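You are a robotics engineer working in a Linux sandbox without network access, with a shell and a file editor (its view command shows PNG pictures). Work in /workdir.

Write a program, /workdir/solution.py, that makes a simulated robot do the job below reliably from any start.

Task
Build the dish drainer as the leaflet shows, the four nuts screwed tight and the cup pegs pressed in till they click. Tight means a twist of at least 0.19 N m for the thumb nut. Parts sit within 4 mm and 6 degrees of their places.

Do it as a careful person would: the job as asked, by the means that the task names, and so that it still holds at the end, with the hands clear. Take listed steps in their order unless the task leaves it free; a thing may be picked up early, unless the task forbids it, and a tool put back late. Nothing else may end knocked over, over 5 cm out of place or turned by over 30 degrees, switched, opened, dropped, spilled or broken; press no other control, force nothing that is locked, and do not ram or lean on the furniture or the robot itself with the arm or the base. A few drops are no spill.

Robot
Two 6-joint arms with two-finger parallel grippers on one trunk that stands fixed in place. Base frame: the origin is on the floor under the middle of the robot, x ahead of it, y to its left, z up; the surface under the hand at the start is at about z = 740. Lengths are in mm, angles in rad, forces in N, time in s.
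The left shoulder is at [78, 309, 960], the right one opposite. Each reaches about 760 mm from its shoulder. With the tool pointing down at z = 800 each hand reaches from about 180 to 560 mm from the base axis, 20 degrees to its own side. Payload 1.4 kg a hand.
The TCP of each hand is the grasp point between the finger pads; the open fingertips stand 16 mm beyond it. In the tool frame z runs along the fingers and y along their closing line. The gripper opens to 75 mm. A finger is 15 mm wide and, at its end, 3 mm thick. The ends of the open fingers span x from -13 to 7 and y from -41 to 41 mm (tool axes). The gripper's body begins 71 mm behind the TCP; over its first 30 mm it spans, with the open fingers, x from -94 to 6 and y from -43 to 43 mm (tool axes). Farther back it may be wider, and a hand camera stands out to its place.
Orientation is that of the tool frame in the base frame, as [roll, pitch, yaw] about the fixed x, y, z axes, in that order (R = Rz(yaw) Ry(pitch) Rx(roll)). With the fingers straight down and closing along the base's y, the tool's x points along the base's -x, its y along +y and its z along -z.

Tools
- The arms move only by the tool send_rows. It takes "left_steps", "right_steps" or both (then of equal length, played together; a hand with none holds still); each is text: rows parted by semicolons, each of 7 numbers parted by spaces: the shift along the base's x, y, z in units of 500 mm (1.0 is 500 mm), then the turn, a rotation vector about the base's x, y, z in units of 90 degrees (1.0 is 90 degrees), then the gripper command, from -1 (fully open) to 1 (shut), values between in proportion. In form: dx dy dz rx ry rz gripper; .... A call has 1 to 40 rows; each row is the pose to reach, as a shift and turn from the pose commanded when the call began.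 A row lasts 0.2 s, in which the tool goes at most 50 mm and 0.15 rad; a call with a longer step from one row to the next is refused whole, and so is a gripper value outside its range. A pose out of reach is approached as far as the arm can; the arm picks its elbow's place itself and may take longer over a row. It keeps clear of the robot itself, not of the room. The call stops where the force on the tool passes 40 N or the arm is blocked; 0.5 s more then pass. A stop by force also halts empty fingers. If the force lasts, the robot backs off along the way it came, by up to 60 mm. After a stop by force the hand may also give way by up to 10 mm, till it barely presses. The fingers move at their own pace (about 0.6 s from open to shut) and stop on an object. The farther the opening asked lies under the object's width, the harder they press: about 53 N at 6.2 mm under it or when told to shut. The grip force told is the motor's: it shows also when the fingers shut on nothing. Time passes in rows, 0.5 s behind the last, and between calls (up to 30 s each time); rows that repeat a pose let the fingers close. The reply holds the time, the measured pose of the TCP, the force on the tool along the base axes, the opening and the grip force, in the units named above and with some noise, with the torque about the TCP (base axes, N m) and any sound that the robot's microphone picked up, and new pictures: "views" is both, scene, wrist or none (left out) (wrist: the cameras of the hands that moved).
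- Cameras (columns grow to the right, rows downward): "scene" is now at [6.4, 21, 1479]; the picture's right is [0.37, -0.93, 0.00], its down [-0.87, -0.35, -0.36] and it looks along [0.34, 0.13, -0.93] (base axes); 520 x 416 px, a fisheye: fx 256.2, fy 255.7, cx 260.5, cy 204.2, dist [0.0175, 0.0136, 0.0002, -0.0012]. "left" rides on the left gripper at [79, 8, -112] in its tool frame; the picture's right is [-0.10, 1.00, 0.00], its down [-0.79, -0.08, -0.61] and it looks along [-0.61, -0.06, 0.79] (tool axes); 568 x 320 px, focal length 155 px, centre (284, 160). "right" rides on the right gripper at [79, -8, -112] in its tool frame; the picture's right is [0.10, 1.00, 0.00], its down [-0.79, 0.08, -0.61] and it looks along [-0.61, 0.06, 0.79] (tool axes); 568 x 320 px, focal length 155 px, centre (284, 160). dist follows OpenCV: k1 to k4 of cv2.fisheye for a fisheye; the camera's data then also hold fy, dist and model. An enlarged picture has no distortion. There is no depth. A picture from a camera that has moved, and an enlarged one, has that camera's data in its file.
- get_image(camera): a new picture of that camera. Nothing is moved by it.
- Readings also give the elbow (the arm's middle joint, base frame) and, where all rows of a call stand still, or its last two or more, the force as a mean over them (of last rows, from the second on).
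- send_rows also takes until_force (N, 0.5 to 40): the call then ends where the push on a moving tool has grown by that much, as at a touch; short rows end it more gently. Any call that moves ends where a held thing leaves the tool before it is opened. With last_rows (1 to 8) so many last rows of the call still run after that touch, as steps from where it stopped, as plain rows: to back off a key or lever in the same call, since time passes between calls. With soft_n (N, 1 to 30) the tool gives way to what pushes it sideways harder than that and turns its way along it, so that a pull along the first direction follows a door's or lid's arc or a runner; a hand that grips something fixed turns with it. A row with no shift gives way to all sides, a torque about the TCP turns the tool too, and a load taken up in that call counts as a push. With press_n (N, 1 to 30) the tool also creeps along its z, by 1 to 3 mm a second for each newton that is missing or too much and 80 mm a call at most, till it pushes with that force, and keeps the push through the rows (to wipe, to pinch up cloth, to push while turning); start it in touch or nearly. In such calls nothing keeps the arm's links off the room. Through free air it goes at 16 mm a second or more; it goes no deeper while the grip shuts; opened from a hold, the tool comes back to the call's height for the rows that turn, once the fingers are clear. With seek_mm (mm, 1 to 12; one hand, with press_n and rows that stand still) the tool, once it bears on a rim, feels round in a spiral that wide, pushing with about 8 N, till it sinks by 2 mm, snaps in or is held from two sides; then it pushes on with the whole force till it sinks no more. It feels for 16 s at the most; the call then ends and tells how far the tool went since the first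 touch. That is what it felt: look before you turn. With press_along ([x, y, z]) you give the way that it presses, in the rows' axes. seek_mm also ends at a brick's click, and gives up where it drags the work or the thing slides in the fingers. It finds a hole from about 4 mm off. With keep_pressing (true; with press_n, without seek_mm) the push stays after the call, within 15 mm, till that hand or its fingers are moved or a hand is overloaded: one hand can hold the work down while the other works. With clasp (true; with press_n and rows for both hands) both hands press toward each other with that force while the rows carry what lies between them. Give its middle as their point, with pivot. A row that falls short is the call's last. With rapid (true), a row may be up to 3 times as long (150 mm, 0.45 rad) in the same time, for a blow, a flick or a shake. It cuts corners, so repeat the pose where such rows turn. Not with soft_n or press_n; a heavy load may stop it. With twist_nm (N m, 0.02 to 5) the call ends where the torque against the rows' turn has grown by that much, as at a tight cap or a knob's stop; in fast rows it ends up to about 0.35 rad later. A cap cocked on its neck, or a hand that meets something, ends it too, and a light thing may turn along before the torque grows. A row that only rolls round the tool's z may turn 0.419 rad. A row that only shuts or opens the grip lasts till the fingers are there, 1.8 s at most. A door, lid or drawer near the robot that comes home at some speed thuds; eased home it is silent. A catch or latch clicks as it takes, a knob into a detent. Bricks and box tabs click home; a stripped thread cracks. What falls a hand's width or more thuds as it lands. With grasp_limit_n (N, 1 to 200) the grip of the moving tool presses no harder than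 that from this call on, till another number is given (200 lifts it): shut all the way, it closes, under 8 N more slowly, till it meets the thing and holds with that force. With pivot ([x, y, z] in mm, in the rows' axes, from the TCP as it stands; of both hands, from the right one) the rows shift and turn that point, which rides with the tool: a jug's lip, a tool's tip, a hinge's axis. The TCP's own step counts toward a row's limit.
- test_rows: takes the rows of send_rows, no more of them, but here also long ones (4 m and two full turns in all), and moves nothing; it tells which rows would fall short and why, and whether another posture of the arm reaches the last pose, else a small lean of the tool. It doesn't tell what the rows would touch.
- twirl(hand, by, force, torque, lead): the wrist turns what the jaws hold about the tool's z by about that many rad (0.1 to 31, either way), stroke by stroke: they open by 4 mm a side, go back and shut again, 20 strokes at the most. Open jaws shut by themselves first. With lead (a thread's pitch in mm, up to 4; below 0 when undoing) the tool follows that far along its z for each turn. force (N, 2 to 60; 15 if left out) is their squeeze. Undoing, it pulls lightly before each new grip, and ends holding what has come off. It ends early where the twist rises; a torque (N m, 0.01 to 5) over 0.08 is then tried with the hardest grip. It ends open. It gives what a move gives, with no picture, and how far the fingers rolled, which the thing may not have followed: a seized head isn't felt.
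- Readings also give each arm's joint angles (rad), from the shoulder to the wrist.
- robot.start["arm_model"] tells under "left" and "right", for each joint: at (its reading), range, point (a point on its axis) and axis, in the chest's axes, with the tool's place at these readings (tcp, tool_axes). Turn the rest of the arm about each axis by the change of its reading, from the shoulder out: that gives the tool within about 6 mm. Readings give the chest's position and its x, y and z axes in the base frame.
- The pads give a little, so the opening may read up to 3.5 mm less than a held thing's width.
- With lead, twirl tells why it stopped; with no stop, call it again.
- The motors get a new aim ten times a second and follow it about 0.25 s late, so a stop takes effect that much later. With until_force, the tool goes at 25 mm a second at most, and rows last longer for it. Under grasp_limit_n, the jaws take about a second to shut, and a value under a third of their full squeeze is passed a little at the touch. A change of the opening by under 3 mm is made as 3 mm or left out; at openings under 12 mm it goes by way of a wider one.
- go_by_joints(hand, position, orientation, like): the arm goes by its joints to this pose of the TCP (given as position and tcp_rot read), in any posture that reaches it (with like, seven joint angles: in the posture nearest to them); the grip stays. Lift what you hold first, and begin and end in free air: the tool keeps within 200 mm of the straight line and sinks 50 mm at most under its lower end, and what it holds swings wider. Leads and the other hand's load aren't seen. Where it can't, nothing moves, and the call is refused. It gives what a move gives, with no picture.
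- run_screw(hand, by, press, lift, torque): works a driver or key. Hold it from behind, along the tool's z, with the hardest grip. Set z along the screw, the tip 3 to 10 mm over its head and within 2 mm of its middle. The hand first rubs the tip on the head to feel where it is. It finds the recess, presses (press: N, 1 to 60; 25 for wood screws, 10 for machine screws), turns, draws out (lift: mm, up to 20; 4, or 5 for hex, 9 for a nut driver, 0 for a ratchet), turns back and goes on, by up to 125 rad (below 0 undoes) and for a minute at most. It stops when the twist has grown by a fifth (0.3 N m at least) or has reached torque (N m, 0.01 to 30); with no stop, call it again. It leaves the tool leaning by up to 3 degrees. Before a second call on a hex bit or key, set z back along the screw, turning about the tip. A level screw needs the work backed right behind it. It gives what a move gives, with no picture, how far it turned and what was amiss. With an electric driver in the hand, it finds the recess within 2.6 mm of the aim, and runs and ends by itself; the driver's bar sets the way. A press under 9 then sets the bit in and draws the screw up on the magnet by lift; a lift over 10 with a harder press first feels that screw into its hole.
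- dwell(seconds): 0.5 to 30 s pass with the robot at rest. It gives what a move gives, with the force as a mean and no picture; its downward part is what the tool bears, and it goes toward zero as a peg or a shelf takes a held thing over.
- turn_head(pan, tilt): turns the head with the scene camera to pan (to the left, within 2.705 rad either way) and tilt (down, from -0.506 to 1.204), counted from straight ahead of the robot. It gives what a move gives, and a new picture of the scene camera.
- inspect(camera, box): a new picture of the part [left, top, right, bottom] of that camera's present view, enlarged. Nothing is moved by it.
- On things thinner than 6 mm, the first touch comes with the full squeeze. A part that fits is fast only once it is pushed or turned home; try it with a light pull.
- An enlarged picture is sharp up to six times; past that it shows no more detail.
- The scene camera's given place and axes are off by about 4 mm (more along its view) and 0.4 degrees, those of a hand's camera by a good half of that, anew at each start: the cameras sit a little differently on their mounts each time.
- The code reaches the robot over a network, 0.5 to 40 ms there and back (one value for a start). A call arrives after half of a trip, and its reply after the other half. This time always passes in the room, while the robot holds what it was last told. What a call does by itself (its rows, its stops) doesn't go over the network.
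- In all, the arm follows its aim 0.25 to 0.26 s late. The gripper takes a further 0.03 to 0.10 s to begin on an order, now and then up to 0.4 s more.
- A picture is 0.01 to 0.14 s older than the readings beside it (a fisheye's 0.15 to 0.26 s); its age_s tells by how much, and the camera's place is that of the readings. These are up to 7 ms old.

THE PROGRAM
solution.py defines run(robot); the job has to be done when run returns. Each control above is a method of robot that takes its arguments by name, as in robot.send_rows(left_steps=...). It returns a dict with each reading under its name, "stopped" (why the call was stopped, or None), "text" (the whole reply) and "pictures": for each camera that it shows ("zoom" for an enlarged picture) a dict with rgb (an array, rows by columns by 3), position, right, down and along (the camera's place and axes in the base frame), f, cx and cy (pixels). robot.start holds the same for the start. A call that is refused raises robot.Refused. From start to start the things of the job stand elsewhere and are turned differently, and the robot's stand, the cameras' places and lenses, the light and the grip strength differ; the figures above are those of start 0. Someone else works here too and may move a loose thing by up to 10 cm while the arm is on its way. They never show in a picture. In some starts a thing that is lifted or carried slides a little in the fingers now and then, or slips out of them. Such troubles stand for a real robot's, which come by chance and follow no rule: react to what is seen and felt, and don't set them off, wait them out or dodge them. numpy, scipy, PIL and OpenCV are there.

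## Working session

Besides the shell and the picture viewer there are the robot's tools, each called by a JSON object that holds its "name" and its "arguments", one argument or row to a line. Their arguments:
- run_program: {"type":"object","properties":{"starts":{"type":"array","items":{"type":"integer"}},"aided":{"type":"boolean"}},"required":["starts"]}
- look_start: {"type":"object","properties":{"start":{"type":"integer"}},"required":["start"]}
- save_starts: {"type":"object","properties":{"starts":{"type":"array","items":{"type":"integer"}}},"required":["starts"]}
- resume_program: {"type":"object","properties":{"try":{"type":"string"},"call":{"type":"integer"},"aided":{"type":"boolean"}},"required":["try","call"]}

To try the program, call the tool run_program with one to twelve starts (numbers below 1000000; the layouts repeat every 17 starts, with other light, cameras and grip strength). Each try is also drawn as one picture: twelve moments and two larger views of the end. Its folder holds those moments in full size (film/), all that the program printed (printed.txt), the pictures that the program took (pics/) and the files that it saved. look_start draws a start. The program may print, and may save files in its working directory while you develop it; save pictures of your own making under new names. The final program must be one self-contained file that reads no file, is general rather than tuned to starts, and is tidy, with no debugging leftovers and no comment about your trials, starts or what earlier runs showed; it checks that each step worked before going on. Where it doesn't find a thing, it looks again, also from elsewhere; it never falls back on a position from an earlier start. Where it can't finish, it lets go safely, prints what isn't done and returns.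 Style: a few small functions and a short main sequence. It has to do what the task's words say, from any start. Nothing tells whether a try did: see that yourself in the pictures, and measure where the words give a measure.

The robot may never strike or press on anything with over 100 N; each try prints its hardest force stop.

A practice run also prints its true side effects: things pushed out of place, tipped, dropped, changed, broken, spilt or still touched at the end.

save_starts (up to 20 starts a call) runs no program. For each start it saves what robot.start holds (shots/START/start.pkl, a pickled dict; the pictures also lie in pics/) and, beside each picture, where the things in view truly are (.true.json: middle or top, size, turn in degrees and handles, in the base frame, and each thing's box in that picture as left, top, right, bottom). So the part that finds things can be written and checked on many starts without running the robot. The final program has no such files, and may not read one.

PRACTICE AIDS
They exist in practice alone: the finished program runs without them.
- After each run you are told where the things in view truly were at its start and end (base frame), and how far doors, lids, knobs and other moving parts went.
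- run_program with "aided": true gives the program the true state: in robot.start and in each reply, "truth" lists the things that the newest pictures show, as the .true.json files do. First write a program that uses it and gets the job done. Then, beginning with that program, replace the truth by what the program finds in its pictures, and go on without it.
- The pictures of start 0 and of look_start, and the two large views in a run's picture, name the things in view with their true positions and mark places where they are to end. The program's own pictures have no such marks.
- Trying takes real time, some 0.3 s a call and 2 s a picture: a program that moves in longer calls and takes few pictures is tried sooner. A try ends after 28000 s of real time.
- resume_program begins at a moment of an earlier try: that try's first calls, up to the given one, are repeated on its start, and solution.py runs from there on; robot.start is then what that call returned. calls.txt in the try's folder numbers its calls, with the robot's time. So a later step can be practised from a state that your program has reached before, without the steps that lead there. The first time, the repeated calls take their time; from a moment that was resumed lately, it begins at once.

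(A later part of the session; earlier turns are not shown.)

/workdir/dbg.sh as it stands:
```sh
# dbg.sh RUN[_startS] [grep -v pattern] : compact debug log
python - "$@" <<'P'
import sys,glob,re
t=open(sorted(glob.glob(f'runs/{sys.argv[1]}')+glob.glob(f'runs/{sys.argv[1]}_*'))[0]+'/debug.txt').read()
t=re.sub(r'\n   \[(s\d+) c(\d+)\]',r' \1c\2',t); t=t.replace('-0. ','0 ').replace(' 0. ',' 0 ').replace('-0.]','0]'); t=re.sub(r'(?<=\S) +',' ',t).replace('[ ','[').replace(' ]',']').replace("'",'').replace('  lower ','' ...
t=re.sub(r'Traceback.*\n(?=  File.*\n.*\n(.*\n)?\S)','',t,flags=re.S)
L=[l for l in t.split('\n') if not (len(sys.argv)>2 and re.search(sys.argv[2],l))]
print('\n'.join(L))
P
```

{"name": "run_program", "arguments": {
  "starts": [139,144,145,150,157,159,160,161,162,165,167,168],
  "aided": true
}}

```text
start 139: the program ran to its end; ended at 3523 s after 2020 calls; force stops 0; side effects: none; picture: runs/059_start139/film.png
truly, at the start (base frame, mm): drainer base middle [547.0, -23.0, 761.0], turned 174.0 degrees; drainer rail middle [496.0, 196.0, 750.0], turned -3.0 degrees; drainer rail middle [453.0, 273.0, 750.0], turned 0.0 degrees; tall hoop middle [661.0, -277.0, 806.0], turned -6.0 degrees; tall hoop middle [619.0, -273.0, 806.0], turned -6.0 degrees; tall hoop middle [578.0, -268.0, 806.0], turned -6.0 degrees; low hoop middle [536.0, -264.0, 788.0], turned -6.0 degrees; low hoop middle [494.0, -260.0, 788.0], turned -6.0 degrees; low hoop middle [452.0, -256.0, 788.0], turned -6.0 degrees; cutlery pot middle [495.0, -388.0, 780.0], turned -101.0 degrees; pot divider middle [356.0, -291.0, 790.0], turned 177.0 degrees; thumb nut middle [335.0, -54.0, 747.0], turned -177.0 degrees; thumb nut middle [374.0, 144.0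, 747.0], turned 166.0 degrees; thumb nut middle [317.0, 204.0, 747.0], turned -15.0 degrees; thumb nut middle [344.0, -157.0, 747.0], turned -153.0 degrees; cup peg middle [456.0, 337.0, 795.0], turned -81.0 degrees
truly, at the end (base frame, mm): drainer base middle [442.0, 4.0, 761.0], turned 177.0 degrees; drainer rail middle [439.0, -74.0, 759.0], turned -3.0 degrees; drainer rail middle [443.0, 6.0, 759.0], turned -3.0 degrees; tall hoop middle [458.0, -35.0, 810.0], turned -3.0 degrees; tall hoop middle [492.0, -37.0, 810.0], turned -3.0 degrees; tall hoop middle [526.0, -39.0, 810.0], turned -3.0 degrees; low hoop middle [356.0, -30.0, 792.0], turned 178.0 degrees; low hoop middle [388.0, -32.0, 792.0], turned -3.0 degrees; low hoop middle [424.0, -34.0, 792.0], turned -2.0 degrees; cutlery pot middle [346.0, 75.0, 789.0], turned -8.0 degrees; pot divider middle [346.0, 75.0, 803.0], turned 178.0 degrees; thumb nut middle [318.0, 12.0, 776.0], turned 109.0 degrees; thumb nut middle [563.0, -81.0, 776.0], turned 104.0 degrees; thumb nut middle [567.0, -1.0, 776.0], turned -105.0 degrees; thumb nut middle [314.0, -68.0, 776.0], turned -150.0 degrees; cup peg middle [425.0, 70.0, 799.0], turned -123.0 degrees
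The drainer is built.
real time 2490

start 144: the program ran to its end; ended at 3262 s after 1718 calls; force stops 0; side effects: none; picture: runs/059_start144/film.png
truly, at the start (base frame, mm): drainer base middle [489.0, 100.0, 761.0], turned -94.0 degrees; drainer rail middle [453.0, 304.0, 750.0], turned 5.0 degrees; drainer rail middle [445.0, 358.0, 750.0], turned 0.0 degrees; tall hoop middle [580.0, -145.0, 806.0], turned -3.0 degrees; tall hoop middle [538.0, -143.0, 806.0], turned -3.0 degrees; tall hoop middle [496.0, -141.0, 806.0], turned -3.0 degrees; low hoop middle [454.0, -139.0, 788.0], turned -3.0 degrees; low hoop middle [412.0, -137.0, 788.0], turned -3.0 degrees; low hoop middle [370.0, -135.0, 788.0], turned -3.0 degrees; cutlery pot middle [294.0, 2.0, 780.0], turned -145.0 degrees; pot divider middle [419.0, -293.0, 790.0], turned -101.0 degrees; thumb nut middle [265.0, 292.0, 747.0], turned -149.0 degrees; thumb nut middle [285.0, 162.0, 747.0], turned 20.0 degrees; thumb nut middle [330.0, -245.0, 747.0], turned -78.0 degrees; thumb nut middle [293.0, -123.0, 747.0], turned -153.0 degrees; cup peg middle [486.0, 464.0, 795.0], turned -107.0 degrees
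truly, at the end (base frame, mm): drainer base middle [358.0, 92.0, 761.0], turned -96.0 degrees; drainer rail middle [435.0, 85.0, 759.0], turned -96.0 degrees; drainer rail middle [356.0, 93.0, 759.0], turned -96.0 degrees; tall hoop middle [398.0, 105.0, 810.0], turned -95.0 degrees; tall hoop middle [401.0, 140.0, 810.0], turned -96.0 degrees; tall hoop middle [404.0, 173.0, 810.0], turned 84.0 degrees; low hoop middle [388.0, 4.0, 792.0], turned -96.0 degrees; low hoop middle [391.0, 38.0, 792.0], turned -95.0 degrees; low hoop middle [394.0, 71.0, 792.0], turned -96.0 degrees; cutlery pot middle [283.0, -1.0, 789.0], turned 118.0 degrees; pot divider middle [284.0, -2.0, 803.0], turned -96.0 degrees; thumb nut middle [343.0, -32.0, 776.0], turned 178.0 degrees; thumb nut middle [369.0, 217.0, 776.0], turned -92.0 degrees; thumb nut middle [423.0, -40.0, 776.0], turned 67.0 degrees; thumb nut middle [448.0, 208.0, 776.0], turned -96.0 degrees; cup peg middle [290.0, 78.0, 799.0], turned -126.0 degrees
Setback: the rail is not where it was
The drainer is built.
real time 2172

start 145: the program ran to its end; ended at 3047 s after 1592 calls; force stops 0; side effects: none; picture: runs/059_start145/film.png
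truly, at the start (base frame, mm): drainer base middle [364.0, 50.0, 761.0], turned -91.0 degrees; drainer rail middle [362.0, 249.0, 750.0], turned 5.0 degrees; drainer rail middle [362.0, 307.0, 750.0], turned 0.0 degrees; tall hoop middle [458.0, -193.0, 806.0], turned -2.0 degrees; tall hoop middle [416.0, -192.0, 806.0], turned -2.0 degrees; tall hoop middle [374.0, -191.0, 806.0], turned -2.0 degrees; low hoop middle [332.0, -189.0, 788.0], turned -2.0 degrees; low hoop middle [290.0, -188.0, 788.0], turned -2.0 degrees; low hoop middle [248.0, -187.0, 788.0], turned -2.0 degrees; cutlery pot middle [452.0, -372.0, 780.0], turned -141.0 degrees; pot divider middle [357.0, -316.0, 790.0], turned 48.0 degrees; thumb nut middle [260.0, 376.0, 747.0], turned -23.0 degrees; thumb nut middle [513.0, -74.0, 747.0], turned 123.0 degrees; thumb nut middle [181.0, -50.0, 747.0], turned 13.0 degrees; thumb nut middle [242.0, -363.0, 747.0], turned 21.0 degrees; cup peg middle [340.0, 385.0, 795.0], turned -77.0 degrees
truly, at the end (base frame, mm): drainer base middle [363.0, 56.0, 761.0], turned -93.0 degrees; drainer rail middle [441.0, 51.0, 759.0], turned -93.0 degrees; drainer rail middle [361.0, 56.0, 759.0], turned -93.0 degrees; tall hoop middle [402.0, 70.0, 810.0], turned -93.0 degrees; tall hoop middle [404.0, 105.0, 810.0], turned -94.0 degrees; tall hoop middle [406.0, 139.0, 810.0], turned 87.0 degrees; low hoop middle [396.0, -33.0, 793.0], turned -94.0 degrees; low hoop middle [398.0, 3.0, 792.0], turned -93.0 degrees; low hoop middle [400.0, 37.0, 792.0], turned -93.0 degrees; cutlery pot middle [293.0, -41.0, 789.0], turned -144.0 degrees; pot divider middle [293.0, -41.0, 803.0], turned 87.0 degrees; thumb nut middle [448.0, 177.0, 776.0], turned 135.0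 degrees; thumb nut middle [355.0, -69.0, 776.0], turned -177.0 degrees; thumb nut middle [368.0, 181.0, 776.0], turned -97.0 degrees; thumb nut middle [434.0, -73.0, 776.0], turned 74.0 degrees; cup peg middle [296.0, 39.0, 799.0], turned 176.0 degrees
Setback: the rail is not where it was
The drainer is built.
real time 2105

start 150: the program ran to its end; ended at 3577 s after 2033 calls; force stops 0; side effects: none; picture: runs/059_start150/film.png
truly, at the start (base frame, mm): drainer base middle [575.0, -52.0, 761.0], turned -88.0 degrees; drainer rail middle [504.0, 158.0, 750.0], turned 2.0 degrees; drainer rail middle [543.0, 215.0, 750.0], turned 4.0 degrees; tall hoop middle [581.0, -304.0, 806.0], turned -3.0 degrees; tall hoop middle [539.0, -302.0, 806.0], turned -3.0 degrees; tall hoop middle [497.0, -300.0, 806.0], turned -3.0 degrees; low hoop middle [455.0, -299.0, 788.0], turned -3.0 degrees; low hoop middle [413.0, -297.0, 788.0], turned -3.0 degrees; low hoop middle [371.0, -295.0, 788.0], turned -3.0 degrees; cutlery pot middle [681.0, -292.0, 780.0], turned 131.0 degrees; pot divider middle [771.0, -394.0, 790.0], turned -58.0 degrees; thumb nut middle [733.0, 93.0, 747.0], turned 83.0 degrees; thumb nut middle [419.0, 30.0, 747.0], turned -83.0 degrees; thumb nut middle [408.0, 86.0, 747.0], turned 119.0 degrees; thumb nut middle [362.0, -4.0, 747.0], turned -81.0 degrees; cup peg middle [391.0, 292.0, 795.0], turned -73.0 degrees
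truly, at the end (base frame, mm): drainer base middle [426.0, -7.0, 761.0], turned -97.0 degrees; drainer rail middle [504.0, -17.0, 759.0], turned -97.0 degrees; drainer rail middle [425.0, -8.0, 759.0], turned -97.0 degrees; tall hoop middle [467.0, 7.0, 810.0], turned -97.0 degrees; tall hoop middle [471.0, 39.0, 810.0], turned -96.0 degrees; tall hoop middle [475.0, 72.0, 810.0], turned -96.0 degrees; low hoop middle [454.0, -97.0, 792.0], turned -96.0 degrees; low hoop middle [459.0, -63.0, 792.0], turned -96.0 degrees; low hoop middle [462.0, -29.0, 792.0], turned -97.0 degrees; cutlery pot middle [351.0, -100.0, 789.0], turned 174.0 degrees; pot divider middle [351.0, -101.0, 803.0], turned 84.0 degrees; thumb nut middle [490.0, -140.0, 776.0], turned 81.0 degrees; thumb nut middle [518.0, 108.0, 776.0], turned 3.0 degrees; thumb nut middle [410.0, -131.0, 776.0], turned -177.0 degrees; thumb nut middle [439.0, 117.0, 776.0], turned -43.0 degrees; cup peg middle [373.0, 109.0, 799.0], turned -67.0 degrees
Setback: the nut or its place is not to be seen
Setback: the nut or its place is not to be seen
Setback: the nut or its place is not to be seen
The drainer is built.
real time 2459

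start 157: the program ran to its end; ended at 3193 s after 1770 calls; force stops 0; side effects: none; picture: runs/059_start157/film.png
truly, at the start (base frame, mm): drainer base middle [530.0, 57.0, 761.0], turned -83.0 degrees; drainer rail middle [457.0, 253.0, 750.0], turned 1.0 degrees; drainer rail middle [447.0, 299.0, 750.0], turned 0.0 degrees; tall hoop middle [532.0, -188.0, 806.0], turned -2.0 degrees; tall hoop middle [490.0, -187.0, 806.0], turned -2.0 degrees; tall hoop middle [448.0, -185.0, 806.0], turned -2.0 degrees; low hoop middle [406.0, -183.0, 788.0], turned -2.0 degrees; low hoop middle [364.0, -182.0, 788.0], turned -2.0 degrees; low hoop middle [322.0, -180.0, 788.0], turned -2.0 degrees; cutlery pot middle [495.0, -355.0, 780.0], turned 41.0 degrees; pot divider middle [374.0, -371.0, 790.0], turned -137.0 degrees; thumb nut middle [259.0, 305.0, 747.0], turned -92.0 degrees; thumb nut middle [275.0, 41.0, 747.0], turned 164.0 degrees; thumb nut middle [364.0, 155.0, 747.0], turned -48.0 degrees; thumb nut middle [332.0, 67.0, 747.0], turned -55.0 degrees; cup peg middle [355.0, 377.0, 795.0], turned -59.0 degrees
truly, at the end (base frame, mm): drainer base middle [369.0, 48.0, 761.0], turned -87.0 degrees; drainer rail middle [367.0, 48.0, 759.0], turned -87.0 degrees; drainer rail middle [447.0, 53.0, 759.0], turned -86.0 degrees; tall hoop middle [402.0, 135.0, 810.0], turned -87.0 degrees; tall hoop middle [407.0, 67.0, 810.0], turned -86.0 degrees; tall hoop middle [404.0, 102.0, 810.0], turned -87.0 degrees; low hoop middle [413.0, -34.0, 792.0], turned -86.0 degrees; low hoop middle [411.0, -2.0, 793.0], turned -87.0 degrees; low hoop middle [408.0, 34.0, 792.0], turned -87.0 degrees; cutlery pot middle [310.0, -56.0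, 789.0], turned 45.0 degrees; pot divider middle [309.0, -57.0, 803.0], turned -87.0 degrees; thumb nut middle [440.0, 178.0, 776.0], turned 166.0 degrees; thumb nut middle [375.0, -77.0, 776.0], turned 53.0 degrees; thumb nut middle [360.0, 173.0, 776.0], turned -148.0 degrees; thumb nut middle [455.0, -72.0, 776.0], turned 74.0 degrees; cup peg middle [297.0, 155.0, 800.0], turned -57.0 degrees
Setback: the nut is not where it was
Setback: the rail is not where it was
The drainer is built.
real time 2175

start 159: the program ran to its end; ended at 3279 s after 1790 calls; force stops 0; side effects: none; picture: runs/059_start159/film.png
truly, at the start (base frame, mm): drainer base middle [506.0, 8.0, 761.0], turned 83.0 degrees; drainer rail middle [482.0, 211.0, 750.0], turned -1.0 degrees; drainer rail middle [471.0, 265.0, 750.0], turned -1.0 degrees; tall hoop middle [488.0, -247.0, 806.0], turned 5.0 degrees; tall hoop middle [446.0, -251.0, 806.0], turned 5.0 degrees; tall hoop middle [404.0, -255.0, 806.0], turned 5.0 degrees; low hoop middle [363.0, -258.0, 788.0], turned 5.0 degrees; low hoop middle [321.0, -262.0, 788.0], turned 5.0 degrees; low hoop middle [279.0, -266.0, 788.0], turned 5.0 degrees; cutlery pot middle [661.0, -256.0, 780.0], turned 179.0 degrees; pot divider middle [577.0, -293.0, 790.0], turned 172.0 degrees; thumb nut middle [285.0, 219.0, 747.0], turned -41.0 degrees; thumb nut middle [335.0, 151.0, 747.0], turned 7.0 degrees; thumb nut middle [340.0, 93.0, 747.0], turned 173.0 degrees; thumb nut middle [275.0, 53.0, 747.0], turned 79.0 degrees; cup peg middle [285.0, 344.0, 795.0], turned -73.0 degrees
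truly, at the end (base frame, mm): drainer base middle [356.0, -2.0, 761.0], turned 84.0 degrees; drainer rail middle [359.0, -2.0, 759.0], turned -96.0 degrees; drainer rail middle [279.0, 6.0, 759.0], turned -96.0 degrees; tall hoop middle [309.0, -80.0, 810.0], turned -96.0 degrees; tall hoop middle [313.0, -48.0, 810.0], turned -96.0 degrees; tall hoop middle [317.0, -13.0, 810.0], turned -96.0 degrees; low hoop middle [320.0, 18.0, 793.0], turned -96.0 degrees; low hoop middle [328.0, 85.0, 793.0], turned -96.0 degrees; low hoop middle [324.0, 53.0, 792.0], turned -96.0 degrees; cutlery pot middle [432.0, 90.0, 789.0], turned 157.0 degrees; pot divider middle [433.0, 91.0, 803.0], turned -96.0 degrees; thumb nut middle [265.0, -118.0, 776.0], turned -32.0 degrees; thumb nut middle [372.0, 122.0, 776.0], turned -166.0 degrees; thumb nut middle [344.0, -127.0, 776.0], turned -157.0 degrees; thumb nut middle [292.0, 131.0, 776.0], turned 21.0 degrees; cup peg middle [411.0, -120.0, 799.0], turned -174.0 degrees
The drainer is built.
real time 2263

start 160: the program ran to its end; ended at 3522 s after 2019 calls; force stops 0; side effects: none; picture: runs/059_start160/film.png
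truly, at the start (base frame, mm): drainer base middle [454.0, -39.0, 761.0], turned -90.0 degrees; drainer rail middle [496.0, 149.0, 750.0], turned 2.0 degrees; drainer rail middle [435.0, 206.0, 750.0], turned 0.0 degrees; tall hoop middle [510.0, -281.0, 806.0], turned -2.0 degrees; tall hoop middle [468.0, -280.0, 806.0], turned -2.0 degrees; tall hoop middle [426.0, -279.0, 806.0], turned -2.0 degrees; low hoop middle [385.0, -278.0, 788.0], turned -2.0 degrees; low hoop middle [343.0, -276.0, 788.0], turned -2.0 degrees; low hoop middle [301.0, -275.0, 788.0], turned -2.0 degrees; cutlery pot middle [512.0, -418.0, 780.0], turned 32.0 degrees; pot divider middle [218.0, -196.0, 790.0], turned -175.0 degrees; thumb nut middle [298.0, 72.0, 747.0], turned 105.0 degrees; thumb nut middle [271.0, -72.0, 747.0], turned -85.0 degrees; thumb nut middle [229.0, 269.0, 747.0], turned 7.0 degrees; thumb nut middle [256.0, 124.0, 747.0], turned 68.0 degrees; cup peg middle [338.0, 326.0, 795.0], turned -111.0 degrees
truly, at the end (base frame, mm): drainer base middle [385.0, -41.0, 761.0], turned -92.0 degrees; drainer rail middle [462.0, -43.0, 759.0], turned -92.0 degrees; drainer rail middle [383.0, -41.0, 759.0], turned -92.0 degrees; tall hoop middle [423.0, -28.0, 810.0], turned -92.0 degrees; tall hoop middle [424.0, 6.0, 810.0], turned -92.0 degrees; tall hoop middle [425.0, 41.0, 810.0], turned -92.0 degrees; low hoop middle [420.0, -128.0, 793.0], turned -92.0 degrees; low hoop middle [421.0, -94.0, 793.0], turned -92.0 degrees; low hoop middle [422.0, -60.0, 793.0], turned -92.0 degrees; cutlery pot middle [316.0, -139.0, 789.0], turned -114.0 degrees; pot divider middle [220.0, -196.0, 790.0], turned -177.0 degrees; thumb nut middle [466.0, 82.0, 776.0],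 turned -49.0 degrees; thumb nut middle [459.0, -168.0, 776.0], turned -111.0 degrees; thumb nut middle [379.0, -166.0, 776.0], turned 22.0 degrees; thumb nut middle [386.0, 84.0, 776.0], turned -68.0 degrees; cup peg middle [318.0, -59.0, 799.0], turned 118.0 degrees
Setback: the divider or its place is not to be seen
Setback: the divider or its place is not to be seen
Setback: the divider or its place is not to be seen
Setback: the divider or its place is not to be seen
Setback: the divider or its place is not to be seen
Setback: the divider or its place is not to be seen
Setback: the divider or its place is not to be seen
Not done: divider not built in
real time 2490

start 161: the program ran to its end; ended at 3360 s after 1823 calls; force stops 0; side effects: none; picture: runs/059_start161/film.png
truly, at the start (base frame, mm): drainer base middle [489.0, 100.0, 761.0], turned -94.0 degrees; drainer rail middle [453.0, 304.0, 750.0], turned 5.0 degrees; drainer rail middle [445.0, 358.0, 750.0], turned 0.0 degrees; tall hoop middle [580.0, -145.0, 806.0], turned -3.0 degrees; tall hoop middle [538.0, -143.0, 806.0], turned -3.0 degrees; tall hoop middle [496.0, -141.0, 806.0], turned -3.0 degrees; low hoop middle [454.0, -139.0, 788.0], turned -3.0 degrees; low hoop middle [412.0, -137.0, 788.0], turned -3.0 degrees; low hoop middle [370.0, -135.0, 788.0], turned -3.0 degrees; cutlery pot middle [294.0, 2.0, 780.0], turned -145.0 degrees; pot divider middle [420.0, -293.0, 790.0], turned -101.0 degrees; thumb nut middle [265.0, 292.0, 747.0], turned -149.0 degrees; thumb nut middle [285.0, 162.0, 747.0], turned 20.0 degrees; thumb nut middle [330.0, -245.0, 747.0], turned -78.0 degrees; thumb nut middle [293.0, -123.0, 747.0], turned -153.0 degrees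; cup peg middle [486.0, 464.0, 795.0], turned -107.0 degrees
truly, at the end (base frame, mm): drainer base middle [356.0, 90.0, 761.0], turned -95.0 degrees; drainer rail middle [434.0, 83.0, 759.0], turned -95.0 degrees; drainer rail middle [354.0, 90.0, 759.0], turned -96.0 degrees; tall hoop middle [396.0, 103.0, 810.0], turned -96.0 degrees; tall hoop middle [400.0, 138.0, 810.0], turned -96.0 degrees; tall hoop middle [403.0, 170.0, 810.0], turned 84.0 degrees; low hoop middle [386.0, 1.0, 793.0], turned -95.0 degrees; low hoop middle [390.0, 38.0, 792.0], turned -95.0 degrees; low hoop middle [393.0, 70.0, 792.0], turned -96.0 degrees; cutlery pot middle [281.0, -3.0, 789.0], turned 114.0 degrees; pot divider middle [281.0, -4.0, 803.0], turned -96.0 degrees; thumb nut middle [366.0, 215.0, 776.0], turned 91.0 degrees; thumb nut middle [446.0, 207.0, 776.0], turned -107.0 degrees; thumb nut middle [422.0, -41.0, 776.0], turned 87.0 degrees; thumb nut middle [342.0, -34.0, 776.0], turned -7.0 degrees; cup peg middle [288.0, 77.0, 799.0], turned -126.0 degrees
Setback: the rail is not where it was
The drainer is built.
real time 2343

start 162: the program ran to its end; ended at 3048 s after 1602 calls; force stops 0; side effects: none; picture: runs/059_start162/film.png
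truly, at the start (base frame, mm): drainer base middle [364.0, 50.0, 761.0], turned -91.0 degrees; drainer rail middle [362.0, 249.0, 750.0], turned 5.0 degrees; drainer rail middle [362.0, 307.0, 750.0], turned 0.0 degrees; tall hoop middle [458.0, -193.0, 806.0], turned -2.0 degrees; tall hoop middle [416.0, -192.0, 806.0], turned -2.0 degrees; tall hoop middle [374.0, -191.0, 806.0], turned -2.0 degrees; low hoop middle [332.0, -189.0, 788.0], turned -2.0 degrees; low hoop middle [290.0, -188.0, 788.0], turned -2.0 degrees; low hoop middle [248.0, -187.0, 788.0], turned -2.0 degrees; cutlery pot middle [452.0, -372.0, 780.0], turned -141.0 degrees; pot divider middle [357.0, -316.0, 790.0], turned 48.0 degrees; thumb nut middle [260.0, 376.0, 747.0], turned -23.0 degrees; thumb nut middle [513.0, -74.0, 747.0], turned 123.0 degrees; thumb nut middle [181.0, -50.0, 747.0], turned 13.0 degrees; thumb nut middle [242.0, -363.0, 747.0], turned 21.0 degrees; cup peg middle [340.0, 385.0, 795.0], turned -77.0 degrees
truly, at the end (base frame, mm): drainer base middle [365.0, 53.0, 761.0], turned -92.0 degrees; drainer rail middle [443.0, 50.0, 759.0], turned -92.0 degrees; drainer rail middle [363.0, 53.0, 759.0], turned -92.0 degrees; tall hoop middle [403.0, 68.0, 810.0], turned -92.0 degrees; tall hoop middle [404.0, 103.0, 810.0], turned -92.0 degrees; tall hoop middle [406.0, 136.0, 810.0], turned 88.0 degrees; low hoop middle [400.0, -34.0, 792.0], turned -92.0 degrees; low hoop middle [401.0, -1.0, 793.0], turned -92.0 degrees; low hoop middle [402.0, 35.0, 792.0], turned -92.0 degrees; cutlery pot middle [296.0, -44.0, 789.0], turned -174.0 degrees; pot divider middle [296.0, -45.0, 803.0], turned 88.0 degrees; thumb nut middle [447.0, 175.0, 776.0], turned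 -59.0 degrees; thumb nut middle [359.0, -72.0, 776.0], turned -174.0 degrees; thumb nut middle [367.0, 178.0, 776.0], turned -94.0 degrees; thumb nut middle [439.0, -74.0, 776.0], turned -96.0 degrees; cup peg middle [298.0, 35.0, 799.0], turned 178.0 degrees
The drainer is built.
real time 2061

start 165: the program ran to its end; ended at 3323 s after 1807 calls; force stops 0; side effects: none; picture: runs/059_start165/film.png
truly, at the start (base frame, mm): drainer base middle [474.0, -48.0, 761.0], turned -89.0 degrees; drainer rail middle [389.0, 154.0, 750.0], turned -2.0 degrees; drainer rail middle [478.0, 240.0, 750.0], turned 1.0 degrees; tall hoop middle [512.0, -276.0, 806.0], turned -1.0 degrees; tall hoop middle [470.0, -275.0, 806.0], turned -1.0 degrees; tall hoop middle [428.0, -274.0, 806.0], turned -1.0 degrees; low hoop middle [386.0, -273.0, 788.0], turned -1.0 degrees; low hoop middle [344.0, -272.0, 788.0], turned -1.0 degrees; low hoop middle [302.0, -272.0, 788.0], turned -1.0 degrees; cutlery pot middle [351.0, -498.0, 780.0], turned 178.0 degrees; pot divider middle [429.0, -431.0, 790.0], turned 34.0 degrees; thumb nut middle [298.0, -28.0, 747.0], turned -130.0 degrees; thumb nut middle [320.0, 307.0, 747.0], turned 162.0 degrees; thumb nut middle [324.0, -83.0, 747.0], turned 24.0 degrees; thumb nut middle [275.0, -171.0, 747.0], turned 178.0 degrees; cup peg middle [458.0, 313.0, 795.0], turned -76.0 degrees
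truly, at the end (base frame, mm): drainer base middle [355.0, -18.0, 761.0], turned -88.0 degrees; drainer rail middle [353.0, -18.0, 759.0], turned -88.0 degrees; drainer rail middle [433.0, -14.0, 759.0], turned -88.0 degrees; tall hoop middle [393.0, 0.0, 810.0], turned -88.0 degrees; tall hoop middle [390.0, 33.0, 810.0], turned -87.0 degrees; tall hoop middle [389.0, 68.0, 810.0], turned 93.0 degrees; low hoop middle [397.0, -101.0, 792.0], turned -87.0 degrees; low hoop middle [396.0, -68.0, 793.0], turned -87.0 degrees; low hoop middle [394.0, -33.0, 792.0], turned -87.0 degrees; cutlery pot middle [293.0, -121.0, 789.0], turned 61.0 degrees; pot divider middle [294.0, -122.0, 803.0], turned 93.0 degrees; thumb nut middle [348.0, 107.0, 776.0], turned -132.0 degrees; thumb nut middle [359.0, -143.0, 776.0], turned -179.0 degrees; thumb nut middle [428.0, 110.0, 776.0], turned 66.0 degrees; thumb nut middle [438.0, -140.0, 776.0], turned 126.0 degrees; cup peg middle [287.0, 24.0, 800.0], turned -74.0 degrees
Setback: the nut is not seen where it was
The drainer is built.
real time 2210

start 167: the program ran to its end; ended at 1712 s after 928 calls; force stops 0; side effects: drainer tray on the floor; drainer rail on the floor; drainer peg holder on the floor; drainer peg on the floor; drainer peg on the floor; drainer peg on the floor; picture: runs/059_start167/film.png
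truly, at the start (base frame, mm): drainer base middle [575.0, -52.0, 761.0], turned -88.0 degrees; drainer rail middle [504.0, 158.0, 750.0], turned 2.0 degrees; drainer rail middle [543.0, 215.0, 750.0], turned 4.0 degrees; tall hoop middle [581.0, -304.0, 806.0], turned -3.0 degrees; tall hoop middle [539.0, -302.0, 806.0], turned -3.0 degrees; tall hoop middle [497.0, -300.0, 806.0], turned -3.0 degrees; low hoop middle [455.0, -299.0, 788.0], turned -3.0 degrees; low hoop middle [413.0, -297.0, 788.0], turned -3.0 degrees; low hoop middle [371.0, -295.0, 788.0], turned -3.0 degrees; cutlery pot middle [681.0, -292.0, 780.0], turned 131.0 degrees; pot divider middle [771.0, -394.0, 790.0], turned -58.0 degrees; thumb nut middle [733.0, 93.0, 747.0], turned 83.0 degrees; thumb nut middle [419.0, 30.0, 747.0], turned -83.0 degrees; thumb nut middle [408.0, 86.0, 747.0], turned 119.0 degrees; thumb nut middle [362.0, -4.0, 747.0], turned -81.0 degrees; cup peg middle [391.0, 292.0, 795.0], turned -73.0 degrees
truly, at the end (base frame, mm): drainer rail middle [-218.0, 717.0, 10.0], turned -53.0 degrees; drainer rail middle [617.0, 67.0, 750.0], turned 3.0 degrees; tall hoop middle [581.0, -304.0, 806.0], turned -3.0 degrees; tall hoop middle [539.0, -302.0, 806.0], turned -3.0 degrees; tall hoop middle [497.0, -300.0, 806.0], turned -3.0 degrees; low hoop middle [455.0, -299.0, 788.0], turned -3.0 degrees; low hoop middle [413.0, -297.0, 788.0], turned -3.0 degrees; low hoop middle [371.0, -295.0, 788.0], turned -3.0 degrees; cutlery pot middle [681.0, -292.0, 780.0], turned 131.0 degrees; pot divider middle [771.0, -394.0, 790.0], turned -58.0 degrees; thumb nut middle [759.0, 51.0, 747.0], turned 50.0 degrees; thumb nut middle [546.0, 266.0, 747.0], turned 157.0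 degrees; thumb nut middle [568.0, 280.0, 747.0], turned 173.0 degrees; thumb nut middle [563.0, 305.0, 747.0], turned -63.0 degrees; stopper spoon middle [466.0, -620.0, 787.0], turned -90.0 degrees; long spacer middle [410.0, -745.0, 783.0], turned -90.0 degrees
Setback: the rail is not where it was
Setback: the rail is not in the left hand
Setback: the rail does not go into its place
Setback: the rail or its place is not to be seen
Setback: the rail or its place is not to be seen
Setback: the rail or its place is not to be seen
Setback: the base is not to be seen
Setback: the rail or its place is not to be seen
Not done: rail not built in, rail not built in, nut not built in, nut not built in, nut not built in, nut not built in, tall hoop not built in, tall hoop not built in, tall hoop not built in, low hoop not built in, low hoop not built in, low hoop not built in, peg not built in, peg not built in, peg not built in, pot not built in, divider not built in
real time 973

start 168: the program ran to its end; ended at 3423 s after 1897 calls; force stops 0; side effects: none; picture: runs/059_start168/film.png
truly, at the start (base frame, mm): drainer base middle [538.0, 5.0, 761.0], turned -179.0 degrees; drainer rail middle [486.0, 238.0, 750.0], turned 9.0 degrees; drainer rail middle [442.0, 306.0, 750.0], turned -3.0 degrees; tall hoop middle [585.0, -195.0, 806.0], turned 0.0 degrees; tall hoop middle [543.0, -195.0, 806.0], turned 0.0 degrees; tall hoop middle [501.0, -195.0, 806.0], turned 0.0 degrees; low hoop middle [459.0, -195.0, 788.0], turned 0.0 degrees; low hoop middle [417.0, -195.0, 788.0], turned 0.0 degrees; low hoop middle [375.0, -195.0, 788.0], turned 0.0 degrees; cutlery pot middle [654.0, -157.0, 780.0], turned -20.0 degrees; pot divider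 middle [629.0, -312.0, 790.0], turned 21.0 degrees; thumb nut middle [406.0, 171.0, 747.0], turned 0.0 degrees; thumb nut middle [333.0, -26.0, 747.0], turned -53.0 degrees; thumb nut middle [330.0, 27.0, 747.0], turned 137.0 degrees; thumb nut middle [400.0, -363.0, 747.0], turned 114.0 degrees; cup peg middle [479.0, 379.0, 795.0], turned -70.0 degrees
truly, at the end (base frame, mm): drainer base middle [421.0, 28.0, 761.0], turned -177.0 degrees; drainer rail middle [425.0, -50.0, 759.0], turned 3.0 degrees; drainer rail middle [421.0, 30.0, 759.0], turned 3.0 degrees; tall hoop middle [440.0, -9.0, 810.0], turned 3.0 degrees; tall hoop middle [474.0, -7.0, 810.0], turned 3.0 degrees; tall hoop middle [508.0, -5.0, 810.0], turned 3.0 degrees; low hoop middle [336.0, -15.0, 793.0], turned 3.0 degrees; low hoop middle [370.0, -12.0, 793.0], turned 3.0 degrees; low hoop middle [406.0, -10.0, 792.0], turned 3.0 degrees; cutlery pot middle [316.0, 88.0, 789.0], turned 48.0 degrees; pot divider middle [316.0, 88.0, 803.0], turned 3.0 degrees; thumb nut middle [545.0, 37.0, 776.0], turned -68.0 degrees; thumb nut middle [296.0, 24.0, 776.0], turned -148.0 degrees; thumb nut middle [550.0, -43.0, 776.0], turned 79.0 degrees; thumb nut middle [300.0, -56.0, 776.0], turned 63.0 degrees; cup peg middle [462.0, 97.0, 799.0], turned 77.0 degrees
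Setback: the nut is not where it was
The drainer is built.
real time 2406
```

```bash
cd /workdir; bash dbg.sh 059_start167 'share|zero|camera|miss|slide \[0. 0 0' | sed -E 's/ (rail|pot|base|pinch|wrist):\[[^]]*\]//g' | cut -c1-170 | awk '/CHECKPOINT rail2/{f=1} f' | head -90
```

```text
CHECKPOINT rail2 247
plan rail 1.0712691100405736 left [502. 158.5 740.] [0 78. 8.8]
  look {rail: 0.86} s16c255
  TRUE rail stand [-6.8 2.8 0] tilt 0 
SETBACK the rail is not where it was [<lambda>, build, do_step, add_part, carry, take, approach, g, look_at] 255
check base 0.8 [434.7 -26.3 740.]
check hoop holder 0.51 [475.9 -298.7 740.]
check peg holder 0.78 [441.5 308.6 740.]
check rail 0.66 [540.9 215.9 740.]
check divider 0.78 [770.8 -394.9 740.]
check pot 0.76 [680.9 -291.8 740.]
check nut 0.82 [540.2 270.6 740.]
check nut 0.81 [729.3 93.1 740.]
check nut 0.71 [558.9 307.4 740.]
check nut 0.83 [598.6 269.3 740.]
find rail 0.77 [502.3 158.6 740.] s17c270
CHECKPOINT rail 270
shift [0. 0 0.] base inf
CHECKPOINT rail2 270
plan rail 1.0712691100405736 left [502.3 158.6 740.] [0 78. 8.8]
  look {rail: 0.88} s18c275
  TRUE rail stand [-6.9 2.9 0] tilt 0 
  look {rail: 0.83} s19c281
  TRUE rail stand [-7.2 3.4 0] tilt 0 
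  there rail [0.1 -0.3 0.9] [-0.3 -0.3 0.1 4.4 -0.7 -2.2]
  lifted rail 23.7 [-0.2 0.4 -2.4] 2.8
STOPPED stopped in row 17 (left hand): the held thing left the tool; the commanded pose is now the measured one
SETBACK the rail is not in the left hand [<lambda>, build, do_step, add_part, carry, give, travel, move, swing, glide, _logged, send] 290
check base 0.6 [434.7 -26.3 740.]
check hoop holder 0.51 [475.9 -298.7 740.]
check peg holder 0.8 [441.5 308.6 740.]
check rail 0.66 [540.9 215.9 740.]
check divider 0.8 [770.8 -394.9 740.]
check pot 0.74 [680.9 -291.8 740.]
check nut 0.82 [540.2 270.6 740.]
check nut 0.88 [729.3 93.1 740.]
check nut 0.71 [558.9 307.4 740.]
check nut 0.76 [598.6 269.3 740.]
find rail 0.45 [538. 39.3 740.] s20c305
find rail 0.18 [479.1 136.8 740.] s21c310
find rail 0.26 [550.4 -566.3 740.] s22c319
find rail 0.08 [530. -582.3 740.] s23c327
find rail 0.29 [438.1 -625.8 740.] s24c334
find rail 0.39 [529.5 48.7 740.] s25c341
find rail 0.09 [357.7 -253.4 740.] s26c348
find rail 0.11 [356.9 -311.1 740.] s27c354
find rail 0.45 [534.1 220.4 740.] s28c361
find rail 0.27 [532.9 57. 740.] s29c368
find rail 0.32 [520.7 -572.5 740.] s30c374
find rail 0.17 [532.4 -598. 740.] s31c380
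find rail 0.35 [537.8 219.6 740.] s32c386
CHECKPOINT rail 386
shift [0. 0 0.] base inf
CHECKPOINT rail2 386
plan rail 1.3441456534612866 left [540.9 215.9 740.] [0 78. 8.8]
  look {rail: 0.98} s33c390
  TRUE rail stand [-6.8 2.9 0] tilt 0 
  look {rail: 0.97} s34c394
  TRUE rail stand [-6.6 4.7 0] tilt 0 
  there rail [-2.8 0.7 1.9] [0.1 0 -0.2 -1.3 4.1 -0.9]
  lifted rail 23.7 [2.1 -1.2 -2.6] 1.9
  look {rail: 0.74, base: 0.8} s35c407
  TRUE rail held [-4.9 1.3 0.5] tilt 0 rel [0.1 -0.8 0.5]
  look {rail: 0.74, base: 0.76} s36c411
  TRUE rail held [-4.5 1.7 -0.4] tilt 0 rel [-0.1 -0.1 -0.4]
  look {rail: 0.74, base: 0.79} s37c415
  TRUE rail held [-5.3 1.5 -0.6] tilt 0 rel [-0.3 -0.4 -0.6]
33.3 0 -0.7; lower 29.4 0 -0.9; lower 27.9 0 3.2; lower 27.2 1 6.5; lower 27.4 2 3.9; lower 27.8 3 4.6; lower 27.5 4 5.1; lower 27.8 5 4.5; lower 27.9 6 4.0;
  look {rail: 0.73, base: 0.77} s38c428
  TRUE rail held [-5.4 1.1 -0.8] tilt 1 rel [0.4 -0.3 -0.8]
  seated 0 0 [0.3 0.8 27.4 0.2 19.7 -6.4]
  look {rail: 0.73, base: 0.79} s39c432
  TRUE rail held [-5.5 1.5 -0.9] tilt 1 rel [0.1 -0.6 -0.9]
  look {rail: 0.73, base: 0.83} s40c436
  TRUE rail held [-4.3 1.9 -1.] tilt 0 rel [0.2 0.6 -1.]
  look {rail: 0.74, base: 0.76} s41c440
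  TRUE rail held [-4.7 1.8 -0.3] tilt 0 rel [0.2 0.3 -0.3]
34.8 0 -1.0; lower 32.0 0 -0.2; lower 30.3 0 1.0; lower 28.6 1 4.8; lower 27.3 0 3.1; lower 26.7 1 5.6; lower 26.5 2 6.6; lower 26.5 3 3.8; lower 26.9 4 3.6; lower 26.9 5
  slide [-0.5 0 -0.9] 0.54 0.59
  look {rail: 0.72, base: 0.75} s42c455
  TRUE rail held [-5.6 1.4 -1.3] tilt 1 rel [0.3 -0.2 -1.3]
  seated 0 0 [0.3 0.9 26.9 3.9 17.8 -4.4]
  look {rail: 0.75, base: 0.77} s43c459
  TRUE rail held [-5.1 1.4 -0.8] tilt 1 rel [0.3 0.1 -0.8]
  look {rail: 0.73, base: 0.8} s44c463
  TRUE rail held [-5.4 2.4 -1.9] tilt 0 rel [-0.3 -0.3 -1.9]
  look {rail: 0.74, base: 0.79} s45c467
  TRUE rail held [-5.1 2.2 -1.9] tilt 1 rel [-0.2 0.3 -1.9]
32.0 0 -2.8; lower 28.7 0 -0.3; lower 27.3 0 2.3; lower 26.2 1 6.5; lower 26.8 2 3.1; lower 26.6 3 2.7; lower 27.0 4 4.0; lower 27.1 5 3.6; lower 27.0 6 3.4;
  slide [-0.5 0 -0.9] 0.50 0.58
```

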